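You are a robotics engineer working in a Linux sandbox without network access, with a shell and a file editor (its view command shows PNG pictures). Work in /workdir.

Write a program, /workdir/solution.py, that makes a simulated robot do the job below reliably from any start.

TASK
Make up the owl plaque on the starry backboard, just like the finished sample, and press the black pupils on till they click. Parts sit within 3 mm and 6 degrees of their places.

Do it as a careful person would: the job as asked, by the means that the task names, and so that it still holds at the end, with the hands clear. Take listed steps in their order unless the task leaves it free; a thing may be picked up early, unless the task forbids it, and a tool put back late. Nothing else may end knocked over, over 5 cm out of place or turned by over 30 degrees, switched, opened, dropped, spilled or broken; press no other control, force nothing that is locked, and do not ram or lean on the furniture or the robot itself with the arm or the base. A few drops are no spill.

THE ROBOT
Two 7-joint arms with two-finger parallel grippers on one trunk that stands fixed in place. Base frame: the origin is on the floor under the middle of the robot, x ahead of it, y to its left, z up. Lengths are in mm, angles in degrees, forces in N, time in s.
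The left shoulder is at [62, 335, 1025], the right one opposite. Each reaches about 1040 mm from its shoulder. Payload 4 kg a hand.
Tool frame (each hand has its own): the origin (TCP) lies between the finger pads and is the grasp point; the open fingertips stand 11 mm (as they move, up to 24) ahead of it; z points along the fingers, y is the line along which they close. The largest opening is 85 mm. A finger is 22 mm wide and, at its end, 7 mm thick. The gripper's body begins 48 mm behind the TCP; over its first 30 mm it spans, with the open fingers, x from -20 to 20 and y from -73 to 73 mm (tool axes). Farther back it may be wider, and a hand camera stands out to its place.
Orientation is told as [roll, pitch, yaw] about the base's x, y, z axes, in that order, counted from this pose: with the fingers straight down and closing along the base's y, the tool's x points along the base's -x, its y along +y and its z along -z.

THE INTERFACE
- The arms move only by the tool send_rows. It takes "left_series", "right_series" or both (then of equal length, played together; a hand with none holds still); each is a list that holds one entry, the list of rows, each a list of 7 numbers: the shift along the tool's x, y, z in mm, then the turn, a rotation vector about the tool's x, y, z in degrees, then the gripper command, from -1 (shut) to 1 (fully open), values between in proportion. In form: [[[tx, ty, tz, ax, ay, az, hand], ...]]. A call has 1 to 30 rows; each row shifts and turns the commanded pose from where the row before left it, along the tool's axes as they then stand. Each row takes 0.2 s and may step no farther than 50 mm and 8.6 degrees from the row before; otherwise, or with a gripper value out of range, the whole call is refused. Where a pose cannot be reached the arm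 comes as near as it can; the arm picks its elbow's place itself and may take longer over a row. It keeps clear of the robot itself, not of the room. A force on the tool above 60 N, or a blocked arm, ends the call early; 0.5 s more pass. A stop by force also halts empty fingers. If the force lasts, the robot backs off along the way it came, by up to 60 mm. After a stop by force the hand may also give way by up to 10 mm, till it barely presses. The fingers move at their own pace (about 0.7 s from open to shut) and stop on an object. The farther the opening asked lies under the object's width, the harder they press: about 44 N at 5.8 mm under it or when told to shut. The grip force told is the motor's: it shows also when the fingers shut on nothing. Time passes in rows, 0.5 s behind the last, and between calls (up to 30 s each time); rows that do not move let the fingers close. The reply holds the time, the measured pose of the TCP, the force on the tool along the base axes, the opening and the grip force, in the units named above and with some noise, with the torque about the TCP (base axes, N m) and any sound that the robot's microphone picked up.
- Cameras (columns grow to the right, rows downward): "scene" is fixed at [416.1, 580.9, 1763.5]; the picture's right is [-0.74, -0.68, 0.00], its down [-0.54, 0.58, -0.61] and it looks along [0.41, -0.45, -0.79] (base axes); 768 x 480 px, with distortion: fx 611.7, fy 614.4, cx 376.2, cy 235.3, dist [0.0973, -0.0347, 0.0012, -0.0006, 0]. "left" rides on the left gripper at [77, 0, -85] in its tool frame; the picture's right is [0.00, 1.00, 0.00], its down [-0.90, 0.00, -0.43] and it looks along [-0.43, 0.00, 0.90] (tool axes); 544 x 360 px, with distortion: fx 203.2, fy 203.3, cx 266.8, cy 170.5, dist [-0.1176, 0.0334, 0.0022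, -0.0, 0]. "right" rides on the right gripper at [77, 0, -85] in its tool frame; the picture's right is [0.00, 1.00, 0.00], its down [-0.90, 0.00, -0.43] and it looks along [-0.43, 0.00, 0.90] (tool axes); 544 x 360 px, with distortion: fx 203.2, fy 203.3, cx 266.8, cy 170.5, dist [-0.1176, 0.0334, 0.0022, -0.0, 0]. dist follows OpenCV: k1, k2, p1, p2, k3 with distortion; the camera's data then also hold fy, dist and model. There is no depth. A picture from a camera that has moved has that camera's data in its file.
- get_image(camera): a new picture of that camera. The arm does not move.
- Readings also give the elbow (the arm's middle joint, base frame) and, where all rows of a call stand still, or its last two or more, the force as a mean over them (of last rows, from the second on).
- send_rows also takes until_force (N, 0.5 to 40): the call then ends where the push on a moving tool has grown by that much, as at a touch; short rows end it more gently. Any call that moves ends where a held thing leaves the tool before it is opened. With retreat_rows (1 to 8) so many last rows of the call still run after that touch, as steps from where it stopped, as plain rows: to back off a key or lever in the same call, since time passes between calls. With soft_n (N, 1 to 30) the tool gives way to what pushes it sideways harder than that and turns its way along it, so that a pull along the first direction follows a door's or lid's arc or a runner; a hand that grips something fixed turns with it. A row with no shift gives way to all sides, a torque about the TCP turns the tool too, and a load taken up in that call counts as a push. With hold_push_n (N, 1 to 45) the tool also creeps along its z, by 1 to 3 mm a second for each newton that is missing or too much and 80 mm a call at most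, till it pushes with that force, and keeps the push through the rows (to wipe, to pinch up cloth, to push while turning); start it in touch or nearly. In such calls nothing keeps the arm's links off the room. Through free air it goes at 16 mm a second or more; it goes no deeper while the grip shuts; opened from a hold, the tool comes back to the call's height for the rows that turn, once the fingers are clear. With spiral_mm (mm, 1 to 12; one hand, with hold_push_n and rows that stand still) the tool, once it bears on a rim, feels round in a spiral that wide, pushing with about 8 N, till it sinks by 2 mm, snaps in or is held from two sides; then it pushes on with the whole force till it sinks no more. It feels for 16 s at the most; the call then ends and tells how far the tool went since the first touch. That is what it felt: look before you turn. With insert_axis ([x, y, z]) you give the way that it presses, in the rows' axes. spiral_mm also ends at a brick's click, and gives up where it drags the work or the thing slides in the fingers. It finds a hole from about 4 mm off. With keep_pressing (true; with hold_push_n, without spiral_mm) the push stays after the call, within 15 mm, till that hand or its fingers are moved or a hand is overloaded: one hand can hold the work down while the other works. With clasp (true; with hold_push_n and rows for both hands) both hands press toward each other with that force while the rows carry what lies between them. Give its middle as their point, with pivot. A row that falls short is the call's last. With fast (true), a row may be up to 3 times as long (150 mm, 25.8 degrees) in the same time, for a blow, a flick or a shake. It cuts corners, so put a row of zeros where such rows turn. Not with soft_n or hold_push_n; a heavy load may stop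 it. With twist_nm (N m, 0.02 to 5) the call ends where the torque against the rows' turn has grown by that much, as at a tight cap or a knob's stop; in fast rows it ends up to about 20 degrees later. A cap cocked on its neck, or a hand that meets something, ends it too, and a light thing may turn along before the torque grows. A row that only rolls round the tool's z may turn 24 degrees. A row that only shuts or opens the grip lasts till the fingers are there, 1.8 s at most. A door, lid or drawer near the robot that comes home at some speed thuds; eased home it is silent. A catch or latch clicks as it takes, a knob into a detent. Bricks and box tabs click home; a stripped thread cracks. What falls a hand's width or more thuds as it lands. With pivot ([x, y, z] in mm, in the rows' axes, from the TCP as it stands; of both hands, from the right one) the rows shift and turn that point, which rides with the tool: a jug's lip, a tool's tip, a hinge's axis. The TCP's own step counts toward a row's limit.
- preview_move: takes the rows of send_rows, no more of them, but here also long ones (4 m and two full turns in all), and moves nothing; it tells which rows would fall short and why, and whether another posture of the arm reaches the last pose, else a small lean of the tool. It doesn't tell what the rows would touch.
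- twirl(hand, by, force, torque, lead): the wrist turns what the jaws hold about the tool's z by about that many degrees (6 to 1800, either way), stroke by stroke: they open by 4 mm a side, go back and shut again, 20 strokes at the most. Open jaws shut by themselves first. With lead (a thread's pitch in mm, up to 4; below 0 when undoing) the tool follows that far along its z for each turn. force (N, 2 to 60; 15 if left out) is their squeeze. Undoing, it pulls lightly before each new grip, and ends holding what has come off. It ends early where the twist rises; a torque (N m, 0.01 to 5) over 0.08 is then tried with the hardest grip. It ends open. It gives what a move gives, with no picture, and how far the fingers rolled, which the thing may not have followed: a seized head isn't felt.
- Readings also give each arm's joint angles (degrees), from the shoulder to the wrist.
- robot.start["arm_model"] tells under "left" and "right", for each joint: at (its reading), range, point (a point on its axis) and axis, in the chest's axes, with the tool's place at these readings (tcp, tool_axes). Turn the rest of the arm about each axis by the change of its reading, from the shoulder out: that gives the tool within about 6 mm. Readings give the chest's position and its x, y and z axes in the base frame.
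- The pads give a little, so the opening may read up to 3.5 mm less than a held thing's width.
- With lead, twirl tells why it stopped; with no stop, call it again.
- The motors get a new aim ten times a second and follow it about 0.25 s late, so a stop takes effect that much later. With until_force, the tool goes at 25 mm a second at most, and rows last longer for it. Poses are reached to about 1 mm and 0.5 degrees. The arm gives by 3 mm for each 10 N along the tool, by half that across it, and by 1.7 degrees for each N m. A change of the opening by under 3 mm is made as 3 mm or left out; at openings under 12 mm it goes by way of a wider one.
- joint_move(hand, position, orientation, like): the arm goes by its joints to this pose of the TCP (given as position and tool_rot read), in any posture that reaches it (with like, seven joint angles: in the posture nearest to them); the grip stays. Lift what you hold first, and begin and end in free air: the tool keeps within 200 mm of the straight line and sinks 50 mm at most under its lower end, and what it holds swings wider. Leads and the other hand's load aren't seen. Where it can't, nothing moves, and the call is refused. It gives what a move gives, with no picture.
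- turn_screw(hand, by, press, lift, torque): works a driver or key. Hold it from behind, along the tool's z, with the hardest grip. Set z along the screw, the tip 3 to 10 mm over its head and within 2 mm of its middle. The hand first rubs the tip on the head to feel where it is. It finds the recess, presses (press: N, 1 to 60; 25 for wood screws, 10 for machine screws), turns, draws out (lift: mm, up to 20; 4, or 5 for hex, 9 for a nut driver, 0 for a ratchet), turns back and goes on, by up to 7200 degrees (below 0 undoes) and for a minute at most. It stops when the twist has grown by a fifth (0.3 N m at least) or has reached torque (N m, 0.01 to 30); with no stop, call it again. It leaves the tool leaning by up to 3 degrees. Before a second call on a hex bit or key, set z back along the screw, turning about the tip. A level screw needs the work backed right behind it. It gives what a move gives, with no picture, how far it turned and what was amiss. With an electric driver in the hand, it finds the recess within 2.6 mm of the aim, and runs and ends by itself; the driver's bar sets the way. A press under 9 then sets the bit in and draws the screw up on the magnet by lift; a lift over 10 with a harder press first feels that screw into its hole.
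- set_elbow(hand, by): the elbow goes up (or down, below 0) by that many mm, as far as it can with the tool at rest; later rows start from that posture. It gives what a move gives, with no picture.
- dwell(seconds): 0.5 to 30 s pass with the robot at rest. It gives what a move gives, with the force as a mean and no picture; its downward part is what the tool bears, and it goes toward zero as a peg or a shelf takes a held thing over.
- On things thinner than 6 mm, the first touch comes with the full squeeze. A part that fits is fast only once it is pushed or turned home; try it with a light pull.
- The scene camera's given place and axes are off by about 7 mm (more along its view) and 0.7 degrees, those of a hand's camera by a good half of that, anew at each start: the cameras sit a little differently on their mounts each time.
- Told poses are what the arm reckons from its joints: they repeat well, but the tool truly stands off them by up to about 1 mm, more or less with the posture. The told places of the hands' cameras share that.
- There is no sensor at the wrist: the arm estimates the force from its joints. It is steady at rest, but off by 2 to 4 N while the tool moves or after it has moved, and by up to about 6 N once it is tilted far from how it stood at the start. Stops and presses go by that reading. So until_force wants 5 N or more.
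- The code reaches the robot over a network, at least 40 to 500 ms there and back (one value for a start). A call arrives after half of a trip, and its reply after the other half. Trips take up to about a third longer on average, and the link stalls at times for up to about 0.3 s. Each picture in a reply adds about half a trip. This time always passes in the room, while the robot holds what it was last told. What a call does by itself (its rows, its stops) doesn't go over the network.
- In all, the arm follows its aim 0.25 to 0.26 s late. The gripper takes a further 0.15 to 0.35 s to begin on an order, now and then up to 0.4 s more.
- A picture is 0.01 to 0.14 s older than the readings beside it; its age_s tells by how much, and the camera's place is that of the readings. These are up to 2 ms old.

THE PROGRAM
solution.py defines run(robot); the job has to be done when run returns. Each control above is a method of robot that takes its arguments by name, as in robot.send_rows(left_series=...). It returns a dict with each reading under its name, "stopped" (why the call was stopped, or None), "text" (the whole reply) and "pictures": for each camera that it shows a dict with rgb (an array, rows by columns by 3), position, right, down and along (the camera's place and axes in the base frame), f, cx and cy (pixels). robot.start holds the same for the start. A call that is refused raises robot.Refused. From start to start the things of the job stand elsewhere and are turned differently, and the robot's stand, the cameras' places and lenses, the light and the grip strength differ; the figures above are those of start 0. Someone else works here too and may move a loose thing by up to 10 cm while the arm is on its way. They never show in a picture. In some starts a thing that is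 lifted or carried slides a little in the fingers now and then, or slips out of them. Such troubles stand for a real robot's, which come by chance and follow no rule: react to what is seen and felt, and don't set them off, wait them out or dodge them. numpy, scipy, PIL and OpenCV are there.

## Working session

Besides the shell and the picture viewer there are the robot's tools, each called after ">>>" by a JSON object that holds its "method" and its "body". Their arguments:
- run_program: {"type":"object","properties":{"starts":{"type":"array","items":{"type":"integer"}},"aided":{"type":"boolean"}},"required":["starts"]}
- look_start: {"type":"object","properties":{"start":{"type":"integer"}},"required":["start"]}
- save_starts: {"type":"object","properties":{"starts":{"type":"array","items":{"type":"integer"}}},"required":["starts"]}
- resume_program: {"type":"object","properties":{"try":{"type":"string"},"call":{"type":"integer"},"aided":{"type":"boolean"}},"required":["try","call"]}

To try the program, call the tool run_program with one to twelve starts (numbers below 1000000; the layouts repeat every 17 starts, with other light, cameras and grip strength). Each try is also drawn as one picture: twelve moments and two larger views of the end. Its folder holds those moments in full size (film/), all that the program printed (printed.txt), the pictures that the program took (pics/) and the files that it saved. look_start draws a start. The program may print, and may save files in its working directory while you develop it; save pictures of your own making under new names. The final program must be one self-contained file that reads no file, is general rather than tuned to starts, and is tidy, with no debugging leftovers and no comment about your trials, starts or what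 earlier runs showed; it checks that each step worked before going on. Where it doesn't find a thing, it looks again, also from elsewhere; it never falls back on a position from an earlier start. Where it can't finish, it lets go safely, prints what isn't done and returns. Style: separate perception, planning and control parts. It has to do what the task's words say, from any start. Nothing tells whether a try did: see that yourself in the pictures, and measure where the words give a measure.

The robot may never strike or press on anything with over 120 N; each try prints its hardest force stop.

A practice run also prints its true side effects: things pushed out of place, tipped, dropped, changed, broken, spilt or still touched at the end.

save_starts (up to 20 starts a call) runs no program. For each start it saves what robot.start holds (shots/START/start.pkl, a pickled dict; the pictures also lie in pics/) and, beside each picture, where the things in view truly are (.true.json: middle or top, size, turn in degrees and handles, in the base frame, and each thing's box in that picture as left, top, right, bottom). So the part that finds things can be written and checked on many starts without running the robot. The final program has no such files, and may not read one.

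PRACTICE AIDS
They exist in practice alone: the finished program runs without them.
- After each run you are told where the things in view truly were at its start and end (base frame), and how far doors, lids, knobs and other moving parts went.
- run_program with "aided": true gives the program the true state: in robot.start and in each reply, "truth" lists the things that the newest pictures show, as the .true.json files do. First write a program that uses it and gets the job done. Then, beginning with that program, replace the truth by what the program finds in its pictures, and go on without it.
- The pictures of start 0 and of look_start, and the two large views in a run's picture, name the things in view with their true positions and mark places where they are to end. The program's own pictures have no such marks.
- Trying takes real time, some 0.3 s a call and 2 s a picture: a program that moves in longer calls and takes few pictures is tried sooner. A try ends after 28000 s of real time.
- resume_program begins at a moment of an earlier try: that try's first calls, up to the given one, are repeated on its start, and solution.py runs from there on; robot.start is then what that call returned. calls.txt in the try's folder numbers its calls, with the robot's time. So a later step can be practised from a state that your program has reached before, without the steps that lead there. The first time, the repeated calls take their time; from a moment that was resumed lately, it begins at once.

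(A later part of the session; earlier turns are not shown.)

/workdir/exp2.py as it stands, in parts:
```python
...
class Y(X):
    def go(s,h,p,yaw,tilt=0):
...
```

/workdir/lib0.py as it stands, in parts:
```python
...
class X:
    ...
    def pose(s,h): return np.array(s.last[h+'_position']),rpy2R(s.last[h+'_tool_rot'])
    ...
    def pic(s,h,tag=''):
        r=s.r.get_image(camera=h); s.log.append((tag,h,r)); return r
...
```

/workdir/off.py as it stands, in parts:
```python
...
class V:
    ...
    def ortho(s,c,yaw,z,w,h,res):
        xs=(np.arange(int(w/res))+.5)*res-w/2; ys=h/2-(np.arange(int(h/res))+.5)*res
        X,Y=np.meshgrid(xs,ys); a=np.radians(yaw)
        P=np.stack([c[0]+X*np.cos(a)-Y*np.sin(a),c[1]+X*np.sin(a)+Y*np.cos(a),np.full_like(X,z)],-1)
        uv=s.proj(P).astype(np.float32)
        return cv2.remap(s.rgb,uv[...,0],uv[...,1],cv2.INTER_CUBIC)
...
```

```bash
cd /workdir; cat > sh1.py <<'EOF'
from off import *
from scipy.ndimage import map_coordinates, gaussian_filter1d
np.set_printoptions(suppress=True,linewidth=200)
L=[l for l in pickle.load(open('runs/004_start2/log.pkl','rb')) if l[0]!='move']
res=pickle.load(open('v/ba1.pkl','rb')); M,pegs,vs=pickle.load(open('v/ba2.pkl','rb'))
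P=pegs[:,:2]; ax=(P[[1,5,7,9]]-P[[0,4,6,8]]).sum(0); ax/=np.linalg.norm(ax); Rb=np.array([[ax[0],-ax[1]],[ax[1],ax[0]]]); yaw=np.degrees(np.arctan2(ax[1],ax[0]))
c=P[:2].mean(0)-Rb@[0,47]; c=c+Rb@[((P-c)@Rb)[:,0].mean(),0]
print('pegs',np.round((P-c)@Rb,2).tolist())
S=(M-c)@Rb; S=S[np.argsort(-S[:,1])]; print('stars',np.round(S,2).tolist())
im=np.median([v.ortho(c,yaw,768,170,220,0.1).astype(float) for v in vs[:10]],0)
s=(im[...,2]-im[...,0])
def cross(p):
    m=(np.percentile(p,5)+np.percentile(p,95))/2; k=np.nonzero(p>m)[0]; return k[0],k[-1]+1
for r in (500,1100,1700): a,b=cross(s[r-20:r+20].mean(0)); print('x',a*.1-85,b*.1-85)
for r in (400,1300): a,b=cross(s[:,r-20:r+20].mean(1)); print('y',110-a*.1,110-b*.1)
m=((im[...,0]>150)&(im[...,2]>130)).astype(np.uint8); n,l,st,ce=cv2.connectedComponentsWithStats(m)
print([(round(x*.1-85+.05,1),round(110-y*.1-.05,1),round(a*.01,1)) for (x,y),a in zip(ce[1:],st[1:,4]) if a>50])
cal={h:res[h][0] for h in res}; dz={h:res[h][1]-768 for h in res}
parts=[('head','right',(555,-181),97,110),('wing','right',(465,-262),-19,90),('feet','right',(482,-463),-129,70),('beak','right',(417,-220),152,40),('heart','left',(462,360),44,60),('eye','left',(611,388),0,50),('body','left',(567,198),87,90),('branch','left',(579,277),3,150),('wing','left',(506,108),95,90)]
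for n,h,c,yaw,sz in parts:
    print('==',n)
    for k,l in enumerate([l for l in L if l[0]==n and l[1]==h]):
        v=V(l[2]['pictures'][h],cal[h]); im=v.ortho(c,yaw,769+dz[h],sz,sz,0.1).astype(float)
        if (im.sum(2)==0).mean()>0.02 and n not in('head','branch'): continue
        y=im.mean(2); r,g,b=im[...,0],im[...,1],im[...,2]
        f={'head':(r-g)/(r+g+1),'body':(r-g)/(r+g+1),'feet':(r-g)/(r+g+1),'beak':(r-g)/(r+g+1),'heart':(b-g)/(b+g+1),'eye':(b-g)/(b+g+1),'wing':(b-r)/(b+r+1),'branch':(g-r)/(r+g+1)}[n]
        f=cv2.GaussianBlur(f,(0,0),1.5); N=len(f); cen=f[N//2-50:N//2+50,N//2-60:N//2+60]; t=(np.median(cen)+np.median(np.r_[f[-30:].ravel(),f[:,:30].ravel()]))/2
        m=(f>t).astype(np.uint8); cs,_=cv2.findContours(m,cv2.RETR_EXTERNAL,cv2.CHAIN_APPROX_NONE); C=max(cs,key=cv2.contourArea); m=np.zeros_like(m); cv2.fillPoly(m,[C],1)
        hm=((y<0.6*np.median(y[m>0]))&(cv2.erode(m,np.ones((15,15)))>0)).astype(np.uint8); nn,_,st,ce=cv2.connectedComponentsWithStats(hm)
        H=np.array([[(x+.5)*.1-sz/2,sz/2-(yy+.5)*.1] for (x,yy),a in zip(ce[1:],st[1:,4]) if a>1500]); D=[round(2*np.sqrt(a*.01/np.pi),2) for a in st[1:,4] if a>1500]
        if not len(H): continue
        C=np.c_[(C[:,0,0]+.5)*.1-sz/2,sz/2-(C[:,0,1]+.5)*.1]; o=H.mean(0); C=C-o
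        if len(H)==2:
            d=H[1]-H[0]; a=np.arctan2(d[1],d[0]); a=(a+np.pi/4)%(np.pi/2)-np.pi/4; C=C@np.array([[np.cos(a),-np.sin(a)],[np.sin(a),np.cos(a)]])
        print(k,'holes',np.round(np.linalg.norm(H[0]-H[-1]),2),D,'box',np.round(C.min(0),2),np.round(C.max(0),2))
        if k==2 and n in('head','wing','feet','heart','beak'):
            A=cv2.approxPolyDP(C.astype(np.float32),0.15,True)[:,0]; print(np.round(A.astype(float),1).tolist())
EOF
python3 sh1.py
```

```text
pegs [[-22.19, 47.0], [22.04, 47.0], [-0.01, -20.3], [-0.01, -38.31], [-45.08, -13.44], [45.0, -13.42], [-48.4, -37.28], [48.52, -37.22], [-17.0, -81.46], [17.13, -81.54]]
stars [[28.39, 82.31], [-17.54, 75.1], [52.26, 73.19], [32.42, 70.97], [-2.96, 63.96], [48.44, 60.82], [-57.44, 56.15], [15.54, 55.65], [58.15, 54.03], [-57.33, 48.17], [51.32, 41.17], [27.24, 37.98], [-51.68, 37.14], [-27.97, 33.93], [24.76, 24.03], [-61.76, 23.77], [48.31, 19.38], [8.57, 18.18], [-56.13, 12.03], [-15.05, -3.28], [-39.59, -8.67], [34.88, -12.58], [54.2, -15.96], [-9.6, -16.25], [64.23, -23.01], [-40.51, -24.29], [-29.8, -27.66], [45.57, -29.3], [-64.93, -38.49], [64.35, -38.64], [-27.87, -44.88], [-44.14, -45.81], [-9.83, -47.94], [-3.94, -50.62], [39.68, -53.65], [25.3, -59.28], [-0.88, -64.65], [-39.54, -66.4], [32.93, -84.33], [-68.81, -87.58]]
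x -75.3 75.10000000000002
x -75.2 75.20000000000002
x -75.2 75.20000000000002
y 99.9 -100.5
y 100.0 -100.5
[(np.float64(60.3), np.float64(100.0), np.float64(0.9)), (np.float64(-3.6), np.float64(83.1), np.float64(177.1)), (np.float64(71.5), np.float64(94.4), np.float64(1.3)), (np.float64(28.3), np.float64(82.3), np.float64(5.3)), (np.float64(-17.5), np.float64(75.1), np.float64(4.8)), (np.float64(52.3), np.float64(73.2), np.float64(1.5)), (np.float64(32.4), np.float64(71.0), np.float64(3.6)), (np.float64(-3.0), np.float64(64.0), np.float64(9.8)), (np.float64(48.4), np.float64(60.8), np.float64(2.8)), (np.float64(-57.4), np.float64(56.2), np.float64(2.0)), (np.float64(15.5), np.float64(55.7), np.float64(5.1)), (np.float64(58.2), np.float64(54.1), np.float64(5.7)), (np.float64(30.6), np.float64(51.6), np.float64(2.3)), (np.float64(-57.3), np.float64(48.1), np.float64(3.5)), (np.float64(51.3), np.float64(41.2), np.float64(4.4)), (np.float64(27.3), np.float64(38.0), np.float64(4.1)), (np.float64(-51.7), np.float64(37.1), np.float64(3.3)), (np.float64(-28.0), np.float64(33.9), np.float64(2.2)), (np.float64(-61.8), np.float64(23.8), np.float64(3.0)), (np.float64(24.8), np.float64(24.0), np.float64(1.0)), (np.float64(48.3), np.float64(19.4), np.float64(3.2)), (np.float64(8.6), np.float64(18.2), np.float64(5.8)), (np.float64(-56.2), np.float64(12.0), np.float64(3.7)), (np.float64(-15.1), np.float64(-3.3), np.float64(1.6)), (np.float64(-39.6), np.float64(-8.7), np.float64(2.1)), (np.float64(34.9), np.float64(-12.6), np.float64(4.8)), (np.float64(41.6), np.float64(-15.4), np.float64(2.9)), (np.float64(-9.7), np.float64(-16.2), np.float64(2.7)), (np.float64(54.2), np.float64(-16.0), np.float64(0.8)), (np.float64(64.2), np.float64(-23.0), np.float64(2.9)), (np.float64(-40.5), np.float64(-24.3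), np.float64(2.1)), (np.float64(-29.8), np.float64(-27.7), np.float64(2.8)), (np.float64(45.6), np.float64(-29.3), np.float64(1.7)), (np.float64(-65.0), np.float64(-38.5), np.float64(1.8)), (np.float64(64.4), np.float64(-38.7), np.float64(2.6)), (np.float64(-27.9), np.float64(-44.9), np.float64(4.8)), (np.float64(-44.1), np.float64(-45.8), np.float64(4.0)), (np.float64(-9.8), np.float64(-47.9), np.float64(2.6)), (np.float64(-3.9), np.float64(-50.6), np.float64(2.3)), (np.float64(39.7), np.float64(-53.7), np.float64(1.4)), (np.float64(25.3), np.float64(-59.3), np.float64(2.0)), (np.float64(-0.9), np.float64(-64.7), np.float64(0.5)), (np.float64(-39.5), np.float64(-66.3), np.float64(3.1)), (np.float64(22.2), np.float64(-79.7), np.float64(1.4)), (np.float64(33.0), np.float64(-84.3), np.float64(0.6)), (np.float64(-68.8), np.float64(-87.5), np.float64(3.6))]
== head
0 holes 43.69 [np.float64(6.92), np.float64(6.8)] box [-47.81 -34.11] [47.72 36.98]
1 holes 43.74 [np.float64(6.87), np.float64(6.88)] box [-47.89 -34.2 ] [45.57 37.03]
2 holes 43.76 [np.float64(6.92), np.float64(6.9)] box [-48.69 -35.14] [50.2 38. ]
[[-45.7, 36.4], [-46.1, 34.6], [-46.0, 30.7], [-45.7, 28.4], [-45.8, 24.7], [-45.4, 23.0], [-45.4, 17.8], [-44.8, 14.5], [-44.8, 12.0], [-46.6, 8.1], [-47.3, 5.8], [-47.8, 2.2], [-48.2, 1.6], [-48.4, -1.7], [-48.2, -3.8], [-48.7, -6.3], [-48.3, -10.2], [-48.5, -11.2], [-48.4, -13.7], [-46.9, -16.9], [-46.4, -19.3], [-45.4, -21.1], [-44.8, -23.3], [-44.4, -23.7], [-44.1, -24.7], [-43.4, -25.5], [-43.4, -25.9], [-42.4, -26.4], [-42.1, -26.9], [-40.0, -27.8], [-39.0, -29.1], [-36.1, -30.7], [-31.2, -33.0], [-28.7, -33.8], [-25.0, -34.1], [-18.9, -34.1], [-17.3, -34.6], [-14.9, -34.0], [-13.3, -34.5], [-12.5, -35.1], [-11.7, -34.8], [-6.1, -34.4], [-5.4, -34.1], [-2.8, -34.5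], [-2.2, -34.8], [-0.9, -34.2], [3.0, -34.4], [5.0, -34.1], [8.5, -34.2], [9.1, -34.0], [16.3, -34.3], [21.3, -34.0], [26.2, -34.3], [27.1, -34.0], [28.2, -34.2], [28.5, -34.8], [29.0, -35.1], [30.3, -33.1], [31.4, -32.6], [33.2, -32.3], [34.5, -31.3], [37.7, -30.0], [39.1, -28.5], [42.5, -25.7], [43.9, -23.6], [44.9, -22.6], [45.0, -21.8], [45.6, -21.0], [46.5, -18.9], [47.1, -18.3], [47.8, -16.2], [48.6, -15.3], [48.7, -14.8], [49.8, -14.6], [50.1, -14.3], [50.2, -13.3], [50.0, -13.1], [48.6, -13.6], [47.9, -12.7], [48.1, -11.3], [48.0, -9.5], [48.2, -9.0], [48.0, -5.8], [48.2, -5.4], [48.4, -0.1], [47.7, 1.9], [47.5, 4.1], [47.1, 5.4], [47.1, 7.4], [45.7, 9.5], [45.3, 10.9], [45.5, 14.0], [45.2, 14.8], [45.0, 17.3], [45.3, 18.2], [45.2, 21.4], [45.8, 24.4], [45.8, 28.2], [46.3, 29.9], [46.0, 31.7], [45.9, 35.3], [45.4, 36.6], [44.5, 37.5], [43.1, 37.7], [41.6, 37.3], [40.0, 36.6], [38.6, 35.4], [37.0, 35.0], [36.5, 36.3], [36.5, 37.1], [36.1, 37.6], [35.7, 37.7], [35.4, 36.8], [34.9, 36.3], [33.9, 36.0], [34.1, 35.3], [35.0, 34.5], [33.3, 32.1], [31.4, 31.0], [30.1, 30.8], [29.1, 29.9], [28.3, 29.8], [27.6, 28.9], [27.0, 28.6], [25.0, 28.4], [24.7, 27.2], [23.2, 26.1], [22.2, 25.8], [20.0, 24.1], [19.2, 24.3], [17.5, 24.1], [16.4, 24.4], [14.9, 24.4], [13.7, 23.8], [10.1, 23.7], [8.3, 23.9], [7.6, 23.6], [4.6, 24.2], [3.2, 23.6], [0.2, 23.8], [-0.7, 23.5], [-1.9, 23.5], [-3.1, 23.8], [-4.5, 23.8], [-6.6, 23.3], [-9.5, 23.8], [-11.9, 23.5], [-12.6, 23.8], [-14.0, 23.9], [-14.9, 24.3], [-17.2, 24.3], [-19.3, 24.6], [-20.6, 24.4], [-22.4, 25.6], [-23.3, 26.7], [-23.0, 27.1], [-22.3, 27.3], [-21.4, 27.2], [-21.2, 28.6], [-21.5, 29.2], [-21.7, 29.2], [-21.6, 28.9], [-21.8, 28.7], [-22.5, 28.6], [-23.2, 29.1], [-23.7, 28.7], [-24.2, 28.7], [-25.1, 29.3], [-25.5, 30.0], [-25.8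, 30.0], [-26.3, 28.6], [-27.5, 28.8], [-29.0, 30.1], [-30.4, 30.7], [-31.5, 31.7], [-32.4, 31.7], [-33.1, 32.2], [-33.3, 33.1], [-34.0, 33.4], [-33.8, 34.3], [-33.2, 34.8], [-32.9, 34.6], [-32.6, 33.7], [-32.9, 33.3], [-32.2, 33.3], [-31.8, 33.6], [-30.8, 32.7], [-29.0, 33.7], [-29.0, 35.0], [-30.0, 36.0], [-31.6, 35.8], [-32.8, 36.1], [-33.4, 35.7], [-34.7, 36.0], [-35.3, 34.9], [-34.7, 34.3], [-34.7, 33.9], [-35.1, 33.8], [-36.2, 34.9], [-35.8, 36.2], [-35.4, 36.4], [-36.6, 36.2], [-37.7, 36.4], [-39.3, 38.0], [-39.9, 38.0], [-40.4, 37.6], [-42.4, 37.7], [-44.1, 37.5]]
3 holes 43.82 [np.float64(6.91), np.float64(6.92)] box [-44.99 -34.96] [49.71 38.05]
== wing
== feet
0 holes 33.82 [np.float64(6.77), np.float64(6.88)] box [-28.46 -10.75] [28.58 10.61]
1 holes 33.83 [np.float64(6.81), np.float64(6.76)] box [-28.4  -10.54] [28.69 10.59]
2 holes 33.76 [np.float64(6.81), np.float64(6.83)] box [-28.42 -10.59] [28.69 10.81]
[[-28.3, 6.3], [-28.4, 3.4], [-28.2, 0.7], [-28.4, -2.2], [-28.0, -7.2], [-27.5, -8.3], [-26.7, -9.2], [-25.0, -10.1], [-22.7, -10.2], [-21.1, -9.5], [-19.9, -9.4], [-18.5, -10.2], [-17.5, -10.5], [-15.3, -10.4], [-14.1, -9.7], [-12.9, -9.5], [-11.3, -10.2], [-8.9, -10.5], [-6.7, -9.4], [-5.6, -8.1], [-5.0, -6.6], [-4.5, -6.1], [-3.3, -5.8], [0.6, -5.5], [4.2, -5.9], [4.7, -6.3], [5.8, -8.2], [7.0, -9.4], [9.3, -10.4], [11.2, -10.4], [12.4, -9.7], [13.9, -9.7], [15.0, -10.2], [17.2, -10.6], [19.1, -10.3], [19.9, -9.8], [23.1, -10.5], [25.5, -10.2], [26.8, -9.4], [27.4, -8.8], [28.3, -6.6], [28.5, -5.5], [28.4, -1.0], [28.7, 2.5], [28.4, 7.4], [28.0, 8.4], [27.0, 9.4], [24.7, 10.4], [22.2, 10.4], [20.0, 9.7], [18.5, 10.5], [17.1, 10.8], [15.9, 10.7], [14.2, 10.0], [12.2, 10.3], [11.3, 10.8], [10.6, 10.8], [8.3, 10.3], [6.5, 9.6], [5.2, 8.1], [4.5, 6.5], [3.6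, 5.7], [-0.8, 5.9], [-3.6, 5.6], [-4.7, 6.2], [-5.1, 7.4], [-6.9, 9.3], [-7.9, 9.9], [-9.8, 10.5], [-10.8, 10.5], [-13.0, 9.6], [-14.3, 9.8], [-15.5, 10.6], [-17.8, 10.6], [-20.0, 9.7], [-20.8, 9.7], [-23.1, 10.3], [-24.9, 10.3], [-26.0, 9.8], [-27.4, 8.5]]
3 holes 33.74 [np.float64(6.78), np.float64(6.87)] box [-28.54 -10.53] [28.37 10.79]
== beak
1 holes 0.0 [np.float64(6.48)] box [ -9.44 -18.49] [ 9.26 10.81]
2 holes 0.0 [np.float64(6.54)] box [ -9.61 -18.46] [ 8.89 10.74]
[[0.4, 10.7], [-0.4, 10.7], [-1.0, 10.4], [-4.4, 7.2], [-8.5, 2.2], [-9.4, 0.3], [-9.6, -0.8], [-9.5, -3.7], [-8.6, -6.3], [-6.6, -9.5], [-4.2, -14.3], [-3.8, -15.6], [-1.1, -18.5], [-0.3, -18.4], [0.2, -18.0], [2.7, -14.1], [4.4, -10.4], [6.2, -7.6], [7.3, -5.4], [8.9, -0.4], [8.8, 1.2], [8.1, 2.7], [3.3, 8.2]]
== heart
0 holes 17.84 [np.float64(6.7), np.float64(6.68)] box [-22.45 -23.44] [22.45 23.43]
1 holes 17.77 [np.float64(6.62), np.float64(6.76)] box [-22.48 -23.44] [22.52 23.65]
2 holes 17.79 [np.float64(6.64), np.float64(6.72)] box [-22.4  -23.48] [22.31 23.48]
[[-14.5, 22.6], [-18.3, 20.4], [-20.2, 18.1], [-21.1, 16.5], [-22.4, 12.0], [-22.3, 8.7], [-22.0, 7.2], [-21.0, 4.7], [-18.8, 1.4], [-12.7, -7.1], [-9.2, -12.5], [-5.4, -17.5], [-5.0, -18.4], [-2.7, -21.7], [-1.3, -23.1], [-0.1, -23.5], [0.6, -23.4], [1.7, -22.9], [2.9, -21.5], [20.2, 3.9], [21.3, 5.9], [22.2, 8.8], [22.3, 12.6], [22.1, 13.6], [21.0, 16.5], [19.4, 19.0], [15.9, 21.9], [12.6, 23.2], [9.0, 23.5], [5.4, 22.8], [2.6, 21.3], [0.2, 19.0], [-0.5, 19.2], [-3.0, 21.4], [-5.1, 22.5], [-8.7, 23.4], [-11.6, 23.4]]
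3 holes 17.71 [np.float64(6.73), np.float64(6.74)] box [-22.35 -23.32] [22.35 23.35]
== eye
0 holes 0.0 [np.float64(6.69)] box [-18.97 -19.02] [19.03 18.98]
1 holes 0.0 [np.float64(6.54)] box [-18.93 -19.01] [18.87 18.79]
2 holes 0.0 [np.float64(6.6)] box [-18.94 -19.03] [18.96 18.77]
3 holes 0.0 [np.float64(6.67)] box [-18.86 -18.98] [19.04 18.82]
== body
== branch
0 holes 33.58 [np.float64(6.78), np.float64(6.73)] box [-65.03  -9.17] [64.97  9.05]
1 holes 33.59 [np.float64(6.75), np.float64(6.73)] box [-64.75  -9.16] [35.13  9.29]
2 holes 33.73 [np.float64(6.75), np.float64(6.91)] box [-64.95  -8.89] [64.95  9.49]
3 holes 33.76 [np.float64(6.81), np.float64(6.79)] box [-36.31  -8.85] [64.77  8.83]
== wing
```

```bash
cd /workdir; python3 - <<'EOF'
s=open('exp2.py').read(); open('lib1.py','w').write(s[:s.index('def run')])
EOF
cat > exp3.py <<'EOF'
def run(robot):
    x=Y(robot); x.yaw={'left':0,'right':0}; x.tilt={'left':0,'right':0}; h='right'
    def show(tag):
        l=x.last; print(tag,l['t'],l[h+'_position'],l[h+'_tool_rot'],'F',l[h+'_wrist_force'],'w',l[h+'_grip_width'],l['stopped'],{k:v for k,v in l.items() if not k.startswith(('left_','right_','chest')) and k not in('t','text','truth','pictures','stopped')})
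    def w(d,n=1,still=0,**k):
        R=x.cmd[h][1]; v=R.T@np.array(d,float)/n
        x.last=robot.send_rows(right_series=[[[*map(float,v),0,0,0,x.g[h]]]*n+[[0,0,0,0,0,0,x.g[h]]]*still],**k); x.cmd[h]=(x.cmd[h][0]+d,R); show('%s %s'%(d,k))
        if x.last['stopped']: x.cmd[h]=(x.pose(h)[0],R)
    x.go('left',[400,450,1050],60)
    x.go(h,[480,-360,900],-180); x.g[h]=-1
    x.go(h,[480,-360,800],-180); show('at')
    for i in range(3): w([0,0,0])
    for i in range(5): w([0.3,0,0])
    for i in range(5): w([-0.3,0,0])
    for i in range(4): w([0,0.3,0])
    for i in range(3): w([0,0,-3],3)
    for i in range(3): w([0,0,3],3)
    w([0,0,-22],22,until_force=5); print(x.last['text'])
    w([0,0,0],1,2); w([0,0,2]); w([0,0,0],1,2)
    for i in range(8): w([0,0,-.7],1,2)
    w([0,0,15],2)
    for g,tl in ((-0.3,0),(0.4,0),(1,0),(-0.3,20)):
        x.g[h]=g; x.go(h,[480,-360,815],-180,tl); w([0,0,0],1,3); w([0,0,-50],25,until_force=5); w([0,0,0],1,2); w([0,0,20],2)
    x.g[h]=-1; x.go(h,[480,-360,850],-180); x.go(h,[531,-22,850],-180); x.go(h,[531,-22,800],-180)
    w([0,0,-15],15,until_force=5); w([0,0,0],1,2); w([0,0,60],2)
    x.go(h,[516,-115,850],-180); x.go(h,[516,-115,786],-180)
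    for i in range(8): w([0,2.5,0],2,2); print([t['centre'] for t in x.last['truth'] if 'board' in t['name']])
    w([0,-10,0]); w([0,0,60],2); x.pic(h)
EOF
cat lib0.py lib1.py exp3.py > solution.py
```

```text
(no output)
```

>>> {"method": "run_program", "body": {"starts": [2], "aided": true}}

```text
start 2: the program ran to its end; ended at 133 s after 78 calls; force stops 0; side effects: none; picture: runs/005_start2/film.png
truly, at the start (base frame, mm): starry backboard middle [516.0, -22.0, 777.0], turned -89.0 degrees; wooden branch middle [579.0, 277.0, 764.0], turned 3.0 degrees; wooden owl body middle [567.0, 198.0, 764.0], turned 87.0 degrees; wooden owl head middle [555.0, -181.0, 770.0], turned 97.0 degrees; wooden owl wing middle [506.0, 108.0, 764.0], turned 95.0 degrees; wooden owl wing middle [465.0, -262.0, 764.0], turned -19.0 degrees; wooden owl feet middle [482.0, -463.0, 764.0], turned -129.0 degrees; wooden heart middle [462.0, 360.0, 764.0], turned 44.0 degrees; wooden owl beak middle [457.0, -164.0, 764.0], turned 155.0 degrees; wooden eye disc middle [611.0, 388.0, 764.0], turned -144.0 degrees; wooden eye disc middle [579.0, -385.0, 764.0], turned 159.0 degrees; pupil button middle [476.0, 253.0, 766.0], turned -24.0 degrees; pupil button middle [641.0, -253.0, 766.0], turned -139.0 degrees; weighing bowl middle [735.0, -270.0, 783.0], turned -90.0 degrees; finished owl sample middle [735.0, -463.0, 856.0], turned -110.0 degrees; cream gift card middle [735.0, 40.0, 760.0], turned -76.0 degrees
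truly, at the end (base frame, mm): starry backboard middle [516.0, -14.0, 777.0], turned -89.0 degrees; wooden branch middle [579.0, 277.0, 764.0], turned 3.0 degrees; wooden owl body middle [567.0, 198.0, 764.0], turned 87.0 degrees; wooden owl head middle [555.0, -181.0, 770.0], turned 97.0 degrees; wooden owl wing middle [506.0, 108.0, 764.0], turned 95.0 degrees; wooden owl wing middle [465.0, -262.0, 764.0], turned -19.0 degrees; wooden owl feet middle [482.0, -463.0, 764.0], turned -129.0 degrees; wooden heart middle [462.0, 360.0, 764.0], turned 44.0 degrees; wooden owl beak middle [457.0, -164.0, 764.0], turned 155.0 degrees; wooden eye disc middle [611.0, 388.0, 764.0], turned -144.0 degrees; wooden eye disc middle [579.0, -385.0, 764.0], turned 159.0 degrees; pupil button middle [476.0, 253.0, 766.0], turned -24.0 degrees; pupil button middle [641.0, -253.0, 766.0], turned -139.0 degrees; blue gift card middle [755.0, -105.0, 760.0], turned -99.0 degrees; cream gift card middle [735.0, 40.0, 760.0], turned -76.0 degrees; weighing bowl middle [735.0, -270.0, 783.0], turned -90.0 degrees
e now lies on the row's line, as far along as the tool got"}
[0, 0, 0] {} 112.3 [532.4, -21.4, 792.0] [-0.1, 0.0, 179.9] F [-1.3, -1.7, 0.2] w 0.0 None {"right joints allow a turn about the tool's z of": [180.0, -250.0]}
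[0, 0, 60] {} 113.6 [531.8, -22.0, 852.2] [-0.1, 0.0, 179.8] F [0.9, -1.0, -2.0] w 0.0 None {"right joints allow a turn about the tool's z of": [180.0, -250.0]}
right to [ 516. -115.  850.] -180 0 err [-0.2 -0.5 -0.5] [ 0.1 -0.  -0.1] F [-0.6, -0.4, -2.8] q [15.6, 39.2, -15.3, 90.5, 12.0, 51.9, -35.1] t 115.2
right to [ 516. -115.  786.] -180 0 err [-1.1 -0.6 -0.5] [ 0.1  0.1 -0.1] F [-1.3, 0.7, -1.3] q [16.9, 45.0, -13.3, 93.4, 13.6, 43.2, -36.4] t 116.7
[0, 2.5, 0] {} 118.3 [515.6, -113.0, 786.0] [-0.1, -0.1, 179.9] F [-1.6, -0.4, -1.7] w 0.0 None {"right joints allow a turn about the tool's z of": [200.0, -250.0]}
[[516.0, -22.0, 777.0]]
[0, 2.5, 0] {} 119.9 [515.4, -110.4, 786.1] [-0.1, -0.1, 179.9] F [-2.4, -0.2, -2.1] w 0.0 None {"right joints allow a turn about the tool's z of": [200.0, -250.0]}
[[516.0, -22.0, 777.0]]
[0, 2.5, 0] {} 121.5 [515.7, -108.4, 785.8] [0.0, 0.0, 179.9] F [-0.8, -1.7, -0.7] w 0.0 None {"right joints allow a turn about the tool's z of": [200.0, -250.0]}
[[516.0, -22.0, 777.0]]
[0, 2.5, 0] {} 123.2 [515.2, -105.2, 786.2] [-0.1, 0.0, 179.9] F [0.8, -0.1, 0.1] w 0.0 None {"right joints allow a turn about the tool's z of": [200.0, -250.0]}
[[516.0, -20.0, 777.0]]
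[0, 2.5, 0] {} 124.8 [515.9, -102.8, 786.4] [-0.1, 0.0, 179.9] F [-0.1, -1.0, -1.3] w 0.0 None {"right joints allow a turn about the tool's z of": [200.0, -250.0]}
[[516.0, -20.0, 777.0]]
[0, 2.5, 0] {} 126.4 [516.1, -102.0, 786.2] [0.0, 0.0, 179.9] F [0.9, -2.5, 2.3] w 0.0 None {"right joints allow a turn about the tool's z of": [200.0, -250.0]}
[[516.0, -20.0, 777.0]]
[0, 2.5, 0] {} 128.1 [516.0, -99.4, 786.4] [0.0, 0.0, 179.9] F [0.8, -3.9, 2.2] w 0.0 None {"right joints allow a turn about the tool's z of": [190.0, -250.0]}
[[516.0, -18.0, 777.0]]
[0, 2.5, 0] {} 129.7 [515.8, -96.6, 786.6] [0.0, 0.0, 179.9] F [-0.6, -5.6, 3.9] w 0.0 None {"right joints allow a turn about the tool's z of": [190.0, -250.0]}
[[516.0, -15.0, 777.0]]
[0, -10, 0] {} 130.9 [515.3, -106.1, 785.5] [-0.1, -0.1, 179.9] F [-1.3, 0.1, -1.7] w 0.0 None {"right joints allow a turn about the tool's z of": [200.0, -250.0]}
[0, 0, 60] {} 132.2 [515.5, -105.5, 846.2] [-0.1, 0.0, 179.9] F [-1.5, 0.4, -2.1] w 0.0 None {"right joints allow a turn about the tool's z of": [200.0, -250.0]}
```

```bash
cd /workdir; sed -e "s/{\"right joints allow[^]]*\]//" runs/005_start2/printed.txt | grep -v '^left_\|^right_\|^chest' | cut -c1-330 | head -66
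```

```text
left to [ 400.  450. 1050.] 60 0 err [ 0.2  0.6 -1. ] [-0.14 -0.04  0.1 ] F [-1.0, -0.5, 0.2] q [-17.4, 7.8, 2.9, 97.6, -0.6, 74.6, 140.3] t 2.9
right to [ 480. -360.  900.] -180 0 err [-0.1  0.6 -0.3] [ 0.   0.2 -0. ] F [-0.1, -0.9, 0.4] q [-25.5, 28.5, -30.5, 103.1, 17.5, 53.4, -12.6] t 8.6
right to [ 480. -360.  800.] -180 0 err [-0.2  0.6 -0.5] [-0.   0.1  0.1] F [-1.2, -1.4, -2.9] q [-20.5, 38.1, -23.7, 109.5, 24.1, 37.4, -18.2] t 10.7
at 10.7 [479.8, -359.4, 799.5] [0.0, -0.1, -179.9] F [-1.2, -1.4, -2.9] w 0.0 None }
[0, 0, 0] {} 11.8 [479.8, -359.5, 799.5] [0.0, -0.1, -180.0] F [-1.0, -1.6, -2.9] w 0.0 None }
[0, 0, 0] {} 12.8 [479.8, -359.5, 799.5] [0.0, -0.1, -180.0] F [-1.1, -1.5, -3.0] w 0.0 None }
[0, 0, 0] {} 13.8 [479.8, -359.5, 799.5] [0.0, -0.1, -180.0] F [-1.1, -1.5, -2.8] w 0.0 None }
[0.3, 0, 0] {} 14.9 [480.3, -360.5, 799.5] [0.0, -0.1, -179.9] F [-0.3, -0.5, -2.7] w 0.0 None }
[0.3, 0, 0] {} 16.0 [480.3, -360.4, 799.4] [0.0, -0.1, -180.0] F [-0.2, -0.7, -2.8] w 0.0 None }
[0.3, 0, 0] {} 17.0 [481.3, -359.7, 799.5] [0.0, -0.1, -180.0] F [-1.6, -1.2, -1.7] w 0.0 None }
[0.3, 0, 0] {} 18.1 [481.2, -359.8, 799.4] [0.0, -0.1, -180.0] F [-1.5, -1.3, -1.6] w 0.0 None }
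[0.3, 0, 0] {} 19.1 [481.2, -359.8, 799.4] [0.0, -0.1, -180.0] F [-1.4, -1.4, -1.6] w 0.0 None }
[-0.3, 0, 0] {} 20.1 [481.2, -359.8, 799.4] [0.0, -0.1, -180.0] F [-1.6, -1.2, -1.7] w 0.0 None }
[-0.3, 0, 0] {} 21.2 [481.2, -359.8, 799.4] [0.0, -0.1, -180.0] F [-1.5, -1.3, -1.7] w 0.0 None }
[-0.3, 0, 0] {} 22.2 [481.2, -359.8, 799.4] [0.0, -0.1, -180.0] F [-1.4, -1.2, -1.7] w 0.0 None }
[-0.3, 0, 0] {} 23.3 [480.1, -360.5, 799.4] [0.0, -0.1, -180.0] F [-1.5, -0.4, -0.7] w 0.0 None }
[-0.3, 0, 0] {} 24.3 [480.2, -360.4, 799.5] [0.0, -0.1, -180.0] F [-1.4, -0.5, -0.6] w 0.0 None }
[0, 0.3, 0] {} 25.3 [479.6, -359.4, 799.2] [0.0, -0.1, -180.0] F [-1.2, -1.9, -0.7] w 0.0 None }
[0, 0.3, 0] {} 26.4 [479.6, -359.5, 799.2] [0.0, -0.1, -180.0] F [-1.2, -1.8, -0.6] w 0.0 None }
[0, 0.3, 0] {} 27.4 [479.6, -359.5, 799.2] [0.0, -0.1, -180.0] F [-1.3, -1.8, -0.6] w 0.0 None }
[0, 0.3, 0] {} 28.5 [480.1, -358.0, 799.4] [0.0, -0.1, -180.0] F [-0.7, -2.2, -0.1] w 0.0 None }
[0, 0, -3] {} 29.9 [480.1, -358.1, 796.9] [0.0, -0.1, -179.9] F [-1.5, -1.8, 0.5] w 0.0 None }
[0, 0, -3] {} 31.3 [480.0, -358.4, 793.7] [0.0, -0.1, -179.9] F [0.7, 0.1, 0.0] w 0.0 None }
[0, 0, -3] {} 32.7 [480.1, -358.2, 791.3] [0.0, -0.1, -179.9] F [-0.3, 0.1, -2.1] w 0.0 None }
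[0, 0, 3] {} 34.1 [480.0, -358.6, 793.9] [0.0, -0.1, -180.0] F [-0.2, -1.3, -1.9] w 0.0 None }
[0, 0, 3] {} 35.6 [479.7, -358.6, 796.2] [0.0, -0.1, -180.0] F [-1.0, -0.6, -1.0] w 0.0 None }
[0, 0, 3] {} 37.0 [479.5, -358.8, 799.6] [0.0, -0.1, -180.0] F [-0.3, -0.3, -1.7] w 0.0 None }
[0, 0, -22] {'until_force': 5} 41.8 [479.8, -358.7, 783.4] [0.0, -0.1, -180.0] F [-1.2, -0.6, -0.1] w 0.0 stopped in row 20 (right hand): the force on the tool changed by as much as was asked; the commanded pose now lies on the row's line, as far along as the tool got , 'stopped in row 20 (right hand)': "the force on the tool ch
t: 41.8
right joints allow a turn about the tool's z of: [240.0, -230.0]
stopped in row 20 (right hand): the force on the tool changed by as much as was asked; the commanded pose now lies on the row's line, as far along as the tool got
[0, 0, 0] {} 43.2 [479.9, -358.7, 783.4] [0.0, -0.1, -180.0] F [-1.4, -0.5, -0.5] w 0.0 None }
[0, 0, 2] {} 44.2 [480.0, -358.5, 785.6] [0.0, 0.0, -179.9] F [-1.0, -0.3, -0.9] w 0.0 None }
[0, 0, 0] {} 45.6 [479.9, -358.5, 785.3] [0.0, -0.1, -180.0] F [-1.2, -0.3, -0.8] w 0.0 None }
[0, 0, -0.7] {} 47.1 [479.7, -358.6, 784.2] [0.0, -0.1, -180.0] F [-0.3, -0.4, -0.6] w 0.0 None }
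[0, 0, -0.7] {} 48.5 [479.8, -358.6, 784.2] [0.0, -0.1, -180.0] F [-0.3, -0.3, -0.5] w 0.0 None }
[0, 0, -0.7] {} 49.9 [479.9, -358.4, 783.3] [0.0, -0.1, -179.9] F [-0.9, 0.2, -0.2] w 0.0 None }
[0, 0, -0.7] {} 51.4 [480.0, -358.4, 783.3] [0.0, -0.1, -180.0] F [-0.9, -0.1, 2.2] w 0.0 None }
[0, 0, -0.7] {} 52.8 [480.0, -358.4, 783.3] [0.0, -0.1, -180.0] F [-0.9, 0.1, 2.2] w 0.0 None }
[0, 0, -0.7] {} 54.2 [480.0, -358.4, 783.3] [0.0, -0.1, -180.0] F [-1.7, 0.1, 4.6] w 0.0 None }
[0, 0, -0.7] {} 55.7 [480.0, -358.4, 783.3] [0.0, -0.1, -180.0] F [-2.0, 0.0, 6.6] w 0.0 None }
[0, 0, -0.7] {} 57.1 [480.0, -358.4, 783.3] [0.0, -0.1, -180.0] F [-2.7, -0.1, 8.8] w 0.0 None }
[0, 0, 15] {} 58.4 [480.0, -358.5, 794.9] [0.0, -0.1, -179.9] F [-0.5, -1.8, -2.1] w 0.0 None }
right to [ 480. -360.  815.] -180 0 err [ 0.3 -0.2  0. ] [0. 0. 0.] F [1.2, -0.9, -3.1] q [-21.0, 36.3, -24.3, 108.8, 22.5, 39.6, -16.6] t 59.6
[0, 0, 0] {} 61.3 [480.2, -360.1, 814.8] [0.0, -0.1, -180.0] F [1.2, -0.8, -2.9] w 29.9 None }
[0, 0, -50] {'until_force': 5} 65.8 [480.3, -360.1, 782.9] [0.0, -0.1, -180.0] F [-2.9, -0.2, -0.8] w 29.9 stopped in row 18 (right hand): the force on the tool changed by as much as was asked; the commanded pose now lies on the row's line, as far along as the tool got , 'stopped in row 18 (right hand)': "the force on the tool c
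[0, 0, 0] {} 67.2 [480.4, -360.2, 782.9] [0.0, -0.1, -180.0] F [-2.8, -0.2, -1.4] w 29.9 None }
[0, 0, 20] {} 68.4 [480.0, -359.6, 803.1] [0.0, 0.0, -180.0] F [-0.4, -1.9, -0.2] w 29.9 None }
right to [ 480. -360.  815.] -180 0 err [-0.5  0.4 -0.2] [-0.   0.1 -0. ] F [-2.0, -1.3, -3.3] q [-20.7, 36.2, -23.8, 109.0, 22.1, 39.4, -16.3] t 70.2
[0, 0, 0] {} 71.8 [479.5, -359.6, 814.8] [0.0, -0.1, -180.0] F [-2.0, -1.1, -3.4] w 60.1 None }
[0, 0, -50] {'until_force': 5} 76.7 [480.8, -359.9, 778.2] [0.0, -0.1, -180.0] F [0.6, -3.1, 0.7] w 60.1 stopped in row 21 (right hand): the force on the tool changed by as much as was asked; the commanded pose now lies on the row's line, as far along as the tool got , 'stopped in row 21 (right hand)': "the force on the tool cha
[0, 0, 0] {} 78.2 [480.8, -359.9, 778.2] [0.0, -0.1, -180.0] F [0.8, -2.9, 0.3] w 60.1 None }
[0, 0, 20] {} 79.4 [479.9, -359.6, 797.9] [0.0, 0.0, -180.0] F [-1.4, -1.0, -1.2] w 60.1 None }
right to [ 480. -360.  815.] -180 0 err [-1.  -0.2 -0.2] [0. 0. 0.] F [0.5, 0.0, -1.5] q [-20.4, 36.0, -23.3, 109.1, 21.6, 39.2, -15.8] t 80.7
[0, 0, 0] {} 82.3 [478.9, -360.1, 814.6] [0.0, -0.1, -180.0] F [0.4, -0.1, -1.3] w 84.7 None }
[0, 0, -50] {'until_force': 5} 88.1 [479.3, -359.8, 770.4] [0.0, -0.1, -180.0] F [-1.2, 0.4, 0.3] w 85.1 stopped in row 25 (right hand): the force on the tool changed by as much as was asked; the commanded pose now lies on the row's line, as far along as the tool got , 'stopped in row 25 (right hand)': "the force on the tool cha
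[0, 0, 0] {} 89.6 [479.3, -359.8, 770.4] [0.0, -0.1, -179.9] F [-0.8, 0.9, -0.2] w 85.1 None }
[0, 0, 20] {} 90.9 [479.6, -359.7, 790.7] [0.0, 0.0, -180.0] F [-1.2, -0.9, -0.1] w 84.7 None }
right to [ 480. -360.  815.] -180 20 err [-0.4  0.3 -0.3] [-0.09  0.2  -0.03] F [-0.3, -1.2, -2.1] q [-10.8, 28.2, -6.9, 129.6, 31.0, 3.0, -25.4] t 92.5
[0, 0, 0] {} 94.2 [479.7, -359.9, 814.5] [0.1, 19.8, -180.0] F [-0.4, -1.2, -2.1] w 30.4 None }
[0, 0, -50] {'until_force': 5} 98.4 [479.4, -360.0, 785.3] [-0.1, 20.1, 179.9] F [-0.5, -0.3, -1.5] w 30.4 stopped in row 17 (right hand): the force on the tool changed by as much as was asked; the commanded pose now lies on the row's line, as far along as the tool got , 'stopped in row 17 (right hand)': "the force on the tool c
[0, 0, 0] {} 99.8 [479.4, -360.2, 785.3] [-0.1, 20.1, 179.9] F [-0.4, 0.1, -1.2] w 29.9 None }
[0, 0, 20] {} 101.2 [479.3, -360.7, 805.6] [-0.1, 20.1, 179.9] F [-0.6, 0.8, -0.7] w 30.4 None }
right to [ 480. -360.  850.] -180 0 err [ 0.2 -0.3 -0.2] [ 0.1  0.1 -0.1] F [-1.4, -0.4, -2.1] q [-17.1, 31.3, -18.1, 107.1, 13.3, 43.8, -8.2] t 103.1
right to [531. -22. 850.] -180 0 err [ 1.2  0.3 -0.2] [ 0.   0.  -0.1] F [-0.6, -2.1, -1.2] q [24.6, 46.0, -15.6, 76.4, 13.0, 59.3, -42.4] t 106.1
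right to [531. -22. 800.] -180 0 err [1.1 0.  0. ] [ 0.   0.  -0.1] F [-2.1, 0.2, -0.5] q [25.2, 49.9, -14.4, 78.8, 13.7, 53.0, -43.1] t 107.5
```

>>> {"method": "save_starts", "body": {"starts": [17,18,19,20,21,22,23,24,25,26,27,28,29,30,31,32,33,34,35,36]}}

```text
shots/17: start.pkl, pics/000_scene.true.json, pics/000_right.true.json, pics/000_left.true.json
shots/18: start.pkl, pics/000_scene.true.json, pics/000_right.true.json, pics/000_left.true.json
shots/19: start.pkl, pics/000_scene.true.json, pics/000_right.true.json, pics/000_left.true.json
shots/20: start.pkl, pics/000_scene.true.json, pics/000_right.true.json, pics/000_left.true.json
shots/21: start.pkl, pics/000_scene.true.json, pics/000_right.true.json, pics/000_left.true.json
shots/22: start.pkl, pics/000_scene.true.json, pics/000_right.true.json, pics/000_left.true.json
shots/23: start.pkl, pics/000_scene.true.json, pics/000_right.true.json, pics/000_left.true.json
shots/24: start.pkl, pics/000_scene.true.json, pics/000_right.true.json, pics/000_left.true.json
shots/25: start.pkl, pics/000_scene.true.json, pics/000_right.true.json, pics/000_left.true.json
shots/26: start.pkl, pics/000_scene.true.json, pics/000_right.true.json, pics/000_left.true.json
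shots/27: start.pkl, pics/000_scene.true.json, pics/000_right.true.json, pics/000_left.true.json
shots/28: start.pkl, pics/000_scene.true.json, pics/000_right.true.json, pics/000_left.true.json
shots/29: start.pkl, pics/000_scene.true.json, pics/000_right.true.json, pics/000_left.true.json
shots/30: start.pkl, pics/000_scene.true.json, pics/000_right.true.json, pics/000_left.true.json
shots/31: start.pkl, pics/000_scene.true.json, pics/000_right.true.json, pics/000_left.true.json
shots/32: start.pkl, pics/000_scene.true.json, pics/000_right.true.json, pics/000_left.true.json
shots/33: start.pkl, pics/000_scene.true.json, pics/000_right.true.json, pics/000_left.true.json
shots/34: start.pkl, pics/000_scene.true.json, pics/000_right.true.json, pics/000_left.true.json
shots/35: start.pkl, pics/000_scene.true.json, pics/000_right.true.json, pics/000_left.true.json
shots/36: start.pkl, pics/000_scene.true.json, pics/000_right.true.json, pics/000_left.true.json
```

>>> {"method": "save_starts", "body": {"starts": [37,38,39,40,41,42,43,44,45,46,47,48,49,50,51,52,53,54,55,56]}}

```text
shots/37: start.pkl, pics/000_scene.true.json, pics/000_right.true.json, pics/000_left.true.json
shots/38: start.pkl, pics/000_scene.true.json, pics/000_right.true.json, pics/000_left.true.json
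shots/39: start.pkl, pics/000_scene.true.json, pics/000_right.true.json, pics/000_left.true.json
shots/40: start.pkl, pics/000_scene.true.json, pics/000_right.true.json, pics/000_left.true.json
shots/41: start.pkl, pics/000_scene.true.json, pics/000_right.true.json, pics/000_left.true.json
shots/42: start.pkl, pics/000_scene.true.json, pics/000_right.true.json, pics/000_left.true.json
shots/43: start.pkl, pics/000_scene.true.json, pics/000_right.true.json, pics/000_left.true.json
shots/44: start.pkl, pics/000_scene.true.json, pics/000_right.true.json, pics/000_left.true.json
shots/45: start.pkl, pics/000_scene.true.json, pics/000_right.true.json, pics/000_left.true.json
shots/46: start.pkl, pics/000_scene.true.json, pics/000_right.true.json, pics/000_left.true.json
shots/47: start.pkl, pics/000_scene.true.json, pics/000_right.true.json, pics/000_left.true.json
shots/48: start.pkl, pics/000_scene.true.json, pics/000_right.true.json, pics/000_left.true.json
shots/49: start.pkl, pics/000_scene.true.json, pics/000_right.true.json, pics/000_left.true.json
shots/50: start.pkl, pics/000_scene.true.json, pics/000_right.true.json, pics/000_left.true.json
shots/51: start.pkl, pics/000_scene.true.json, pics/000_right.true.json, pics/000_left.true.json
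shots/52: start.pkl, pics/000_scene.true.json, pics/000_right.true.json, pics/000_left.true.json
shots/53: start.pkl, pics/000_scene.true.json, pics/000_right.true.json, pics/000_left.true.json
shots/54: start.pkl, pics/000_scene.true.json, pics/000_right.true.json, pics/000_left.true.json
shots/55: start.pkl, pics/000_scene.true.json, pics/000_right.true.json, pics/000_left.true.json
shots/56: start.pkl, pics/000_scene.true.json, pics/000_right.true.json, pics/000_left.true.json
```

```bash
cd /workdir; cat > col.py <<'EOF'
from off import *
import json,collections
np.set_printoptions(suppress=True,linewidth=200)
D=collections.defaultdict(list); br=[]
for s in range(57):
    d=pickle.load(open(f'shots/{s}/start.pkl','rb'))
    a=json.load(open(f'shots/{s}/pics/000_scene.true.json'))['things']; b=json.load(open(f'shots/{s%17}/pics/000_scene.true.json'))['things']
    if [t['centre'] for t in a[:13]]!=[t['centre'] for t in b[:13]]: print('layout differs',s)
    for h in ('left','right'):
        rgb=d['pictures'][h]['rgb']; T=json.load(open(f'shots/{s}/pics/000_{h}.true.json'))['things']; tb=[]
        for t in T[:13]:
            if 'box' not in t: continue
            l,tp,r,bt=t['box']
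            if bt>190 or l<20 or r>524: continue
            cx,cy=(l+r)//2,(tp+bt)//2; n=t['name']
            k={'starry backboard':15,'wooden owl body':5,'wooden owl head':6,'wooden eye disc':4,'wooden heart':4}.get(n,2)
            p=rgb[cy-k:cy+k+1,cx-k:cx+k+1].reshape(-1,3).astype(float)
            o=np.argsort(p.sum(1)); p=p[o[len(o)//2:-max(1,len(o)//8)]] if n!='pupil button' else p[o[:len(o)//2]]
            D[n].append(np.median(p,0)); D['table'].append(np.median(rgb[tp-4:bt+4,l-6:l-3].reshape(-1,3),0)); tb.append(D['table'][-1])
        if tb: br.append((np.median(tb,0).sum(),s,h))
for n,c in D.items():
    c=np.array(c,np.float32); hsv=cv2.cvtColor(c[None]/255,cv2.COLOR_RGB2HSV)[0]; hsv[:,0]=np.where(hsv[:,0]>300,hsv[:,0]-360,hsv[:,0])
    print(n,len(c),'H',np.round(np.percentile(hsv[:,0],[1,10,50,90,99])),'S',np.round(np.percentile(hsv[:,1],[1,10,50,90,99]),2),'V',np.round(np.percentile(hsv[:,2],[1,10,50,90,99]),2))
br.sort(); print(br[:4],br[-8:])
ims=[pickle.load(open(f'shots/{s}/start.pkl','rb'))['pictures'][h]['rgb'] for _,s,h in br[:2]+br[-7:]]
cv2.imwrite('v/a.png',np.vstack([np.hstack(ims[i:i+3]) for i in (0,3,6)])[...,::-1])
EOF
python3 col.py
```

```text
layout differs 19
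layout differs 29
layout differs 30
layout differs 31
layout differs 32
layout differs 40
layout differs 46
layout differs 48
layout differs 54
wooden owl body 28 H [23. 24. 25. 27. 28.] S [0.5  0.52 0.57 0.61 0.61] V [0.49 0.54 0.63 0.74 0.85]
table 538 H [39. 44. 47. 50. 55.] S [0.52 0.56 0.6  0.64 0.67] V [0.6  0.68 0.8  0.95 1.  ]
wooden owl wing 110 H [166. 170. 175. 181. 186.] S [0.41 0.44 0.49 0.53 0.55] V [0.51 0.56 0.65 0.77 0.83]
wooden eye disc 108 H [  0.  17.  49.  87. 204.] S [0.   0.   0.05 0.12 0.19] V [0.75 0.84 0.95 1.   1.  ]
wooden owl head 16 H [23. 23. 25. 26. 27.] S [0.44 0.47 0.52 0.59 0.62] V [0.5  0.54 0.63 0.78 0.84]
wooden heart 49 H [-17. -13.  -6.  -1.   3.] S [0.25 0.29 0.33 0.37 0.41] V [0.72 0.77 0.92 1.   1.  ]
wooden owl beak 63 H [22. 23. 25. 27. 29.] S [0.61 0.64 0.68 0.73 0.76] V [0.62 0.7  0.85 0.97 1.  ]
pupil button 84 H [-10.  30.  42.  56. 100.] S [0.03 0.07 0.34 0.57 0.69] V [0.11 0.14 0.19 0.26 0.3 ]
wooden owl feet 54 H [20. 22. 24. 26. 29.] S [0.58 0.66 0.71 0.75 0.79] V [0.62 0.73 0.85 0.99 1.  ]
wooden branch 17 H [ 84.  92.  97. 104. 107.] S [0.41 0.43 0.46 0.5  0.54] V [0.46 0.51 0.55 0.65 0.66]
starry backboard 9 H [217. 217. 218. 219. 220.] S [0.41 0.41 0.47 0.54 0.54] V [0.44 0.48 0.52 0.61 0.65]
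[(np.float64(330.0), 27, 'right'), (np.float64(351.0), 47, 'right'), (np.float64(366.0), 28, 'left'), (np.float64(384.0), 53, 'right')] [(np.float64(555.5), 38, 'right'), (np.float64(557.5), 2, 'left'), (np.float64(557.75), 35, 'left'), (np.float64(562.0), 35, 'right'), (np.float64(569.5), 20, 'left'), (np.float64(580.5), 3, 'left'), (np.float64(586.0), 54, 'left'), (np.float64(587.5), 4, 'right')]
```

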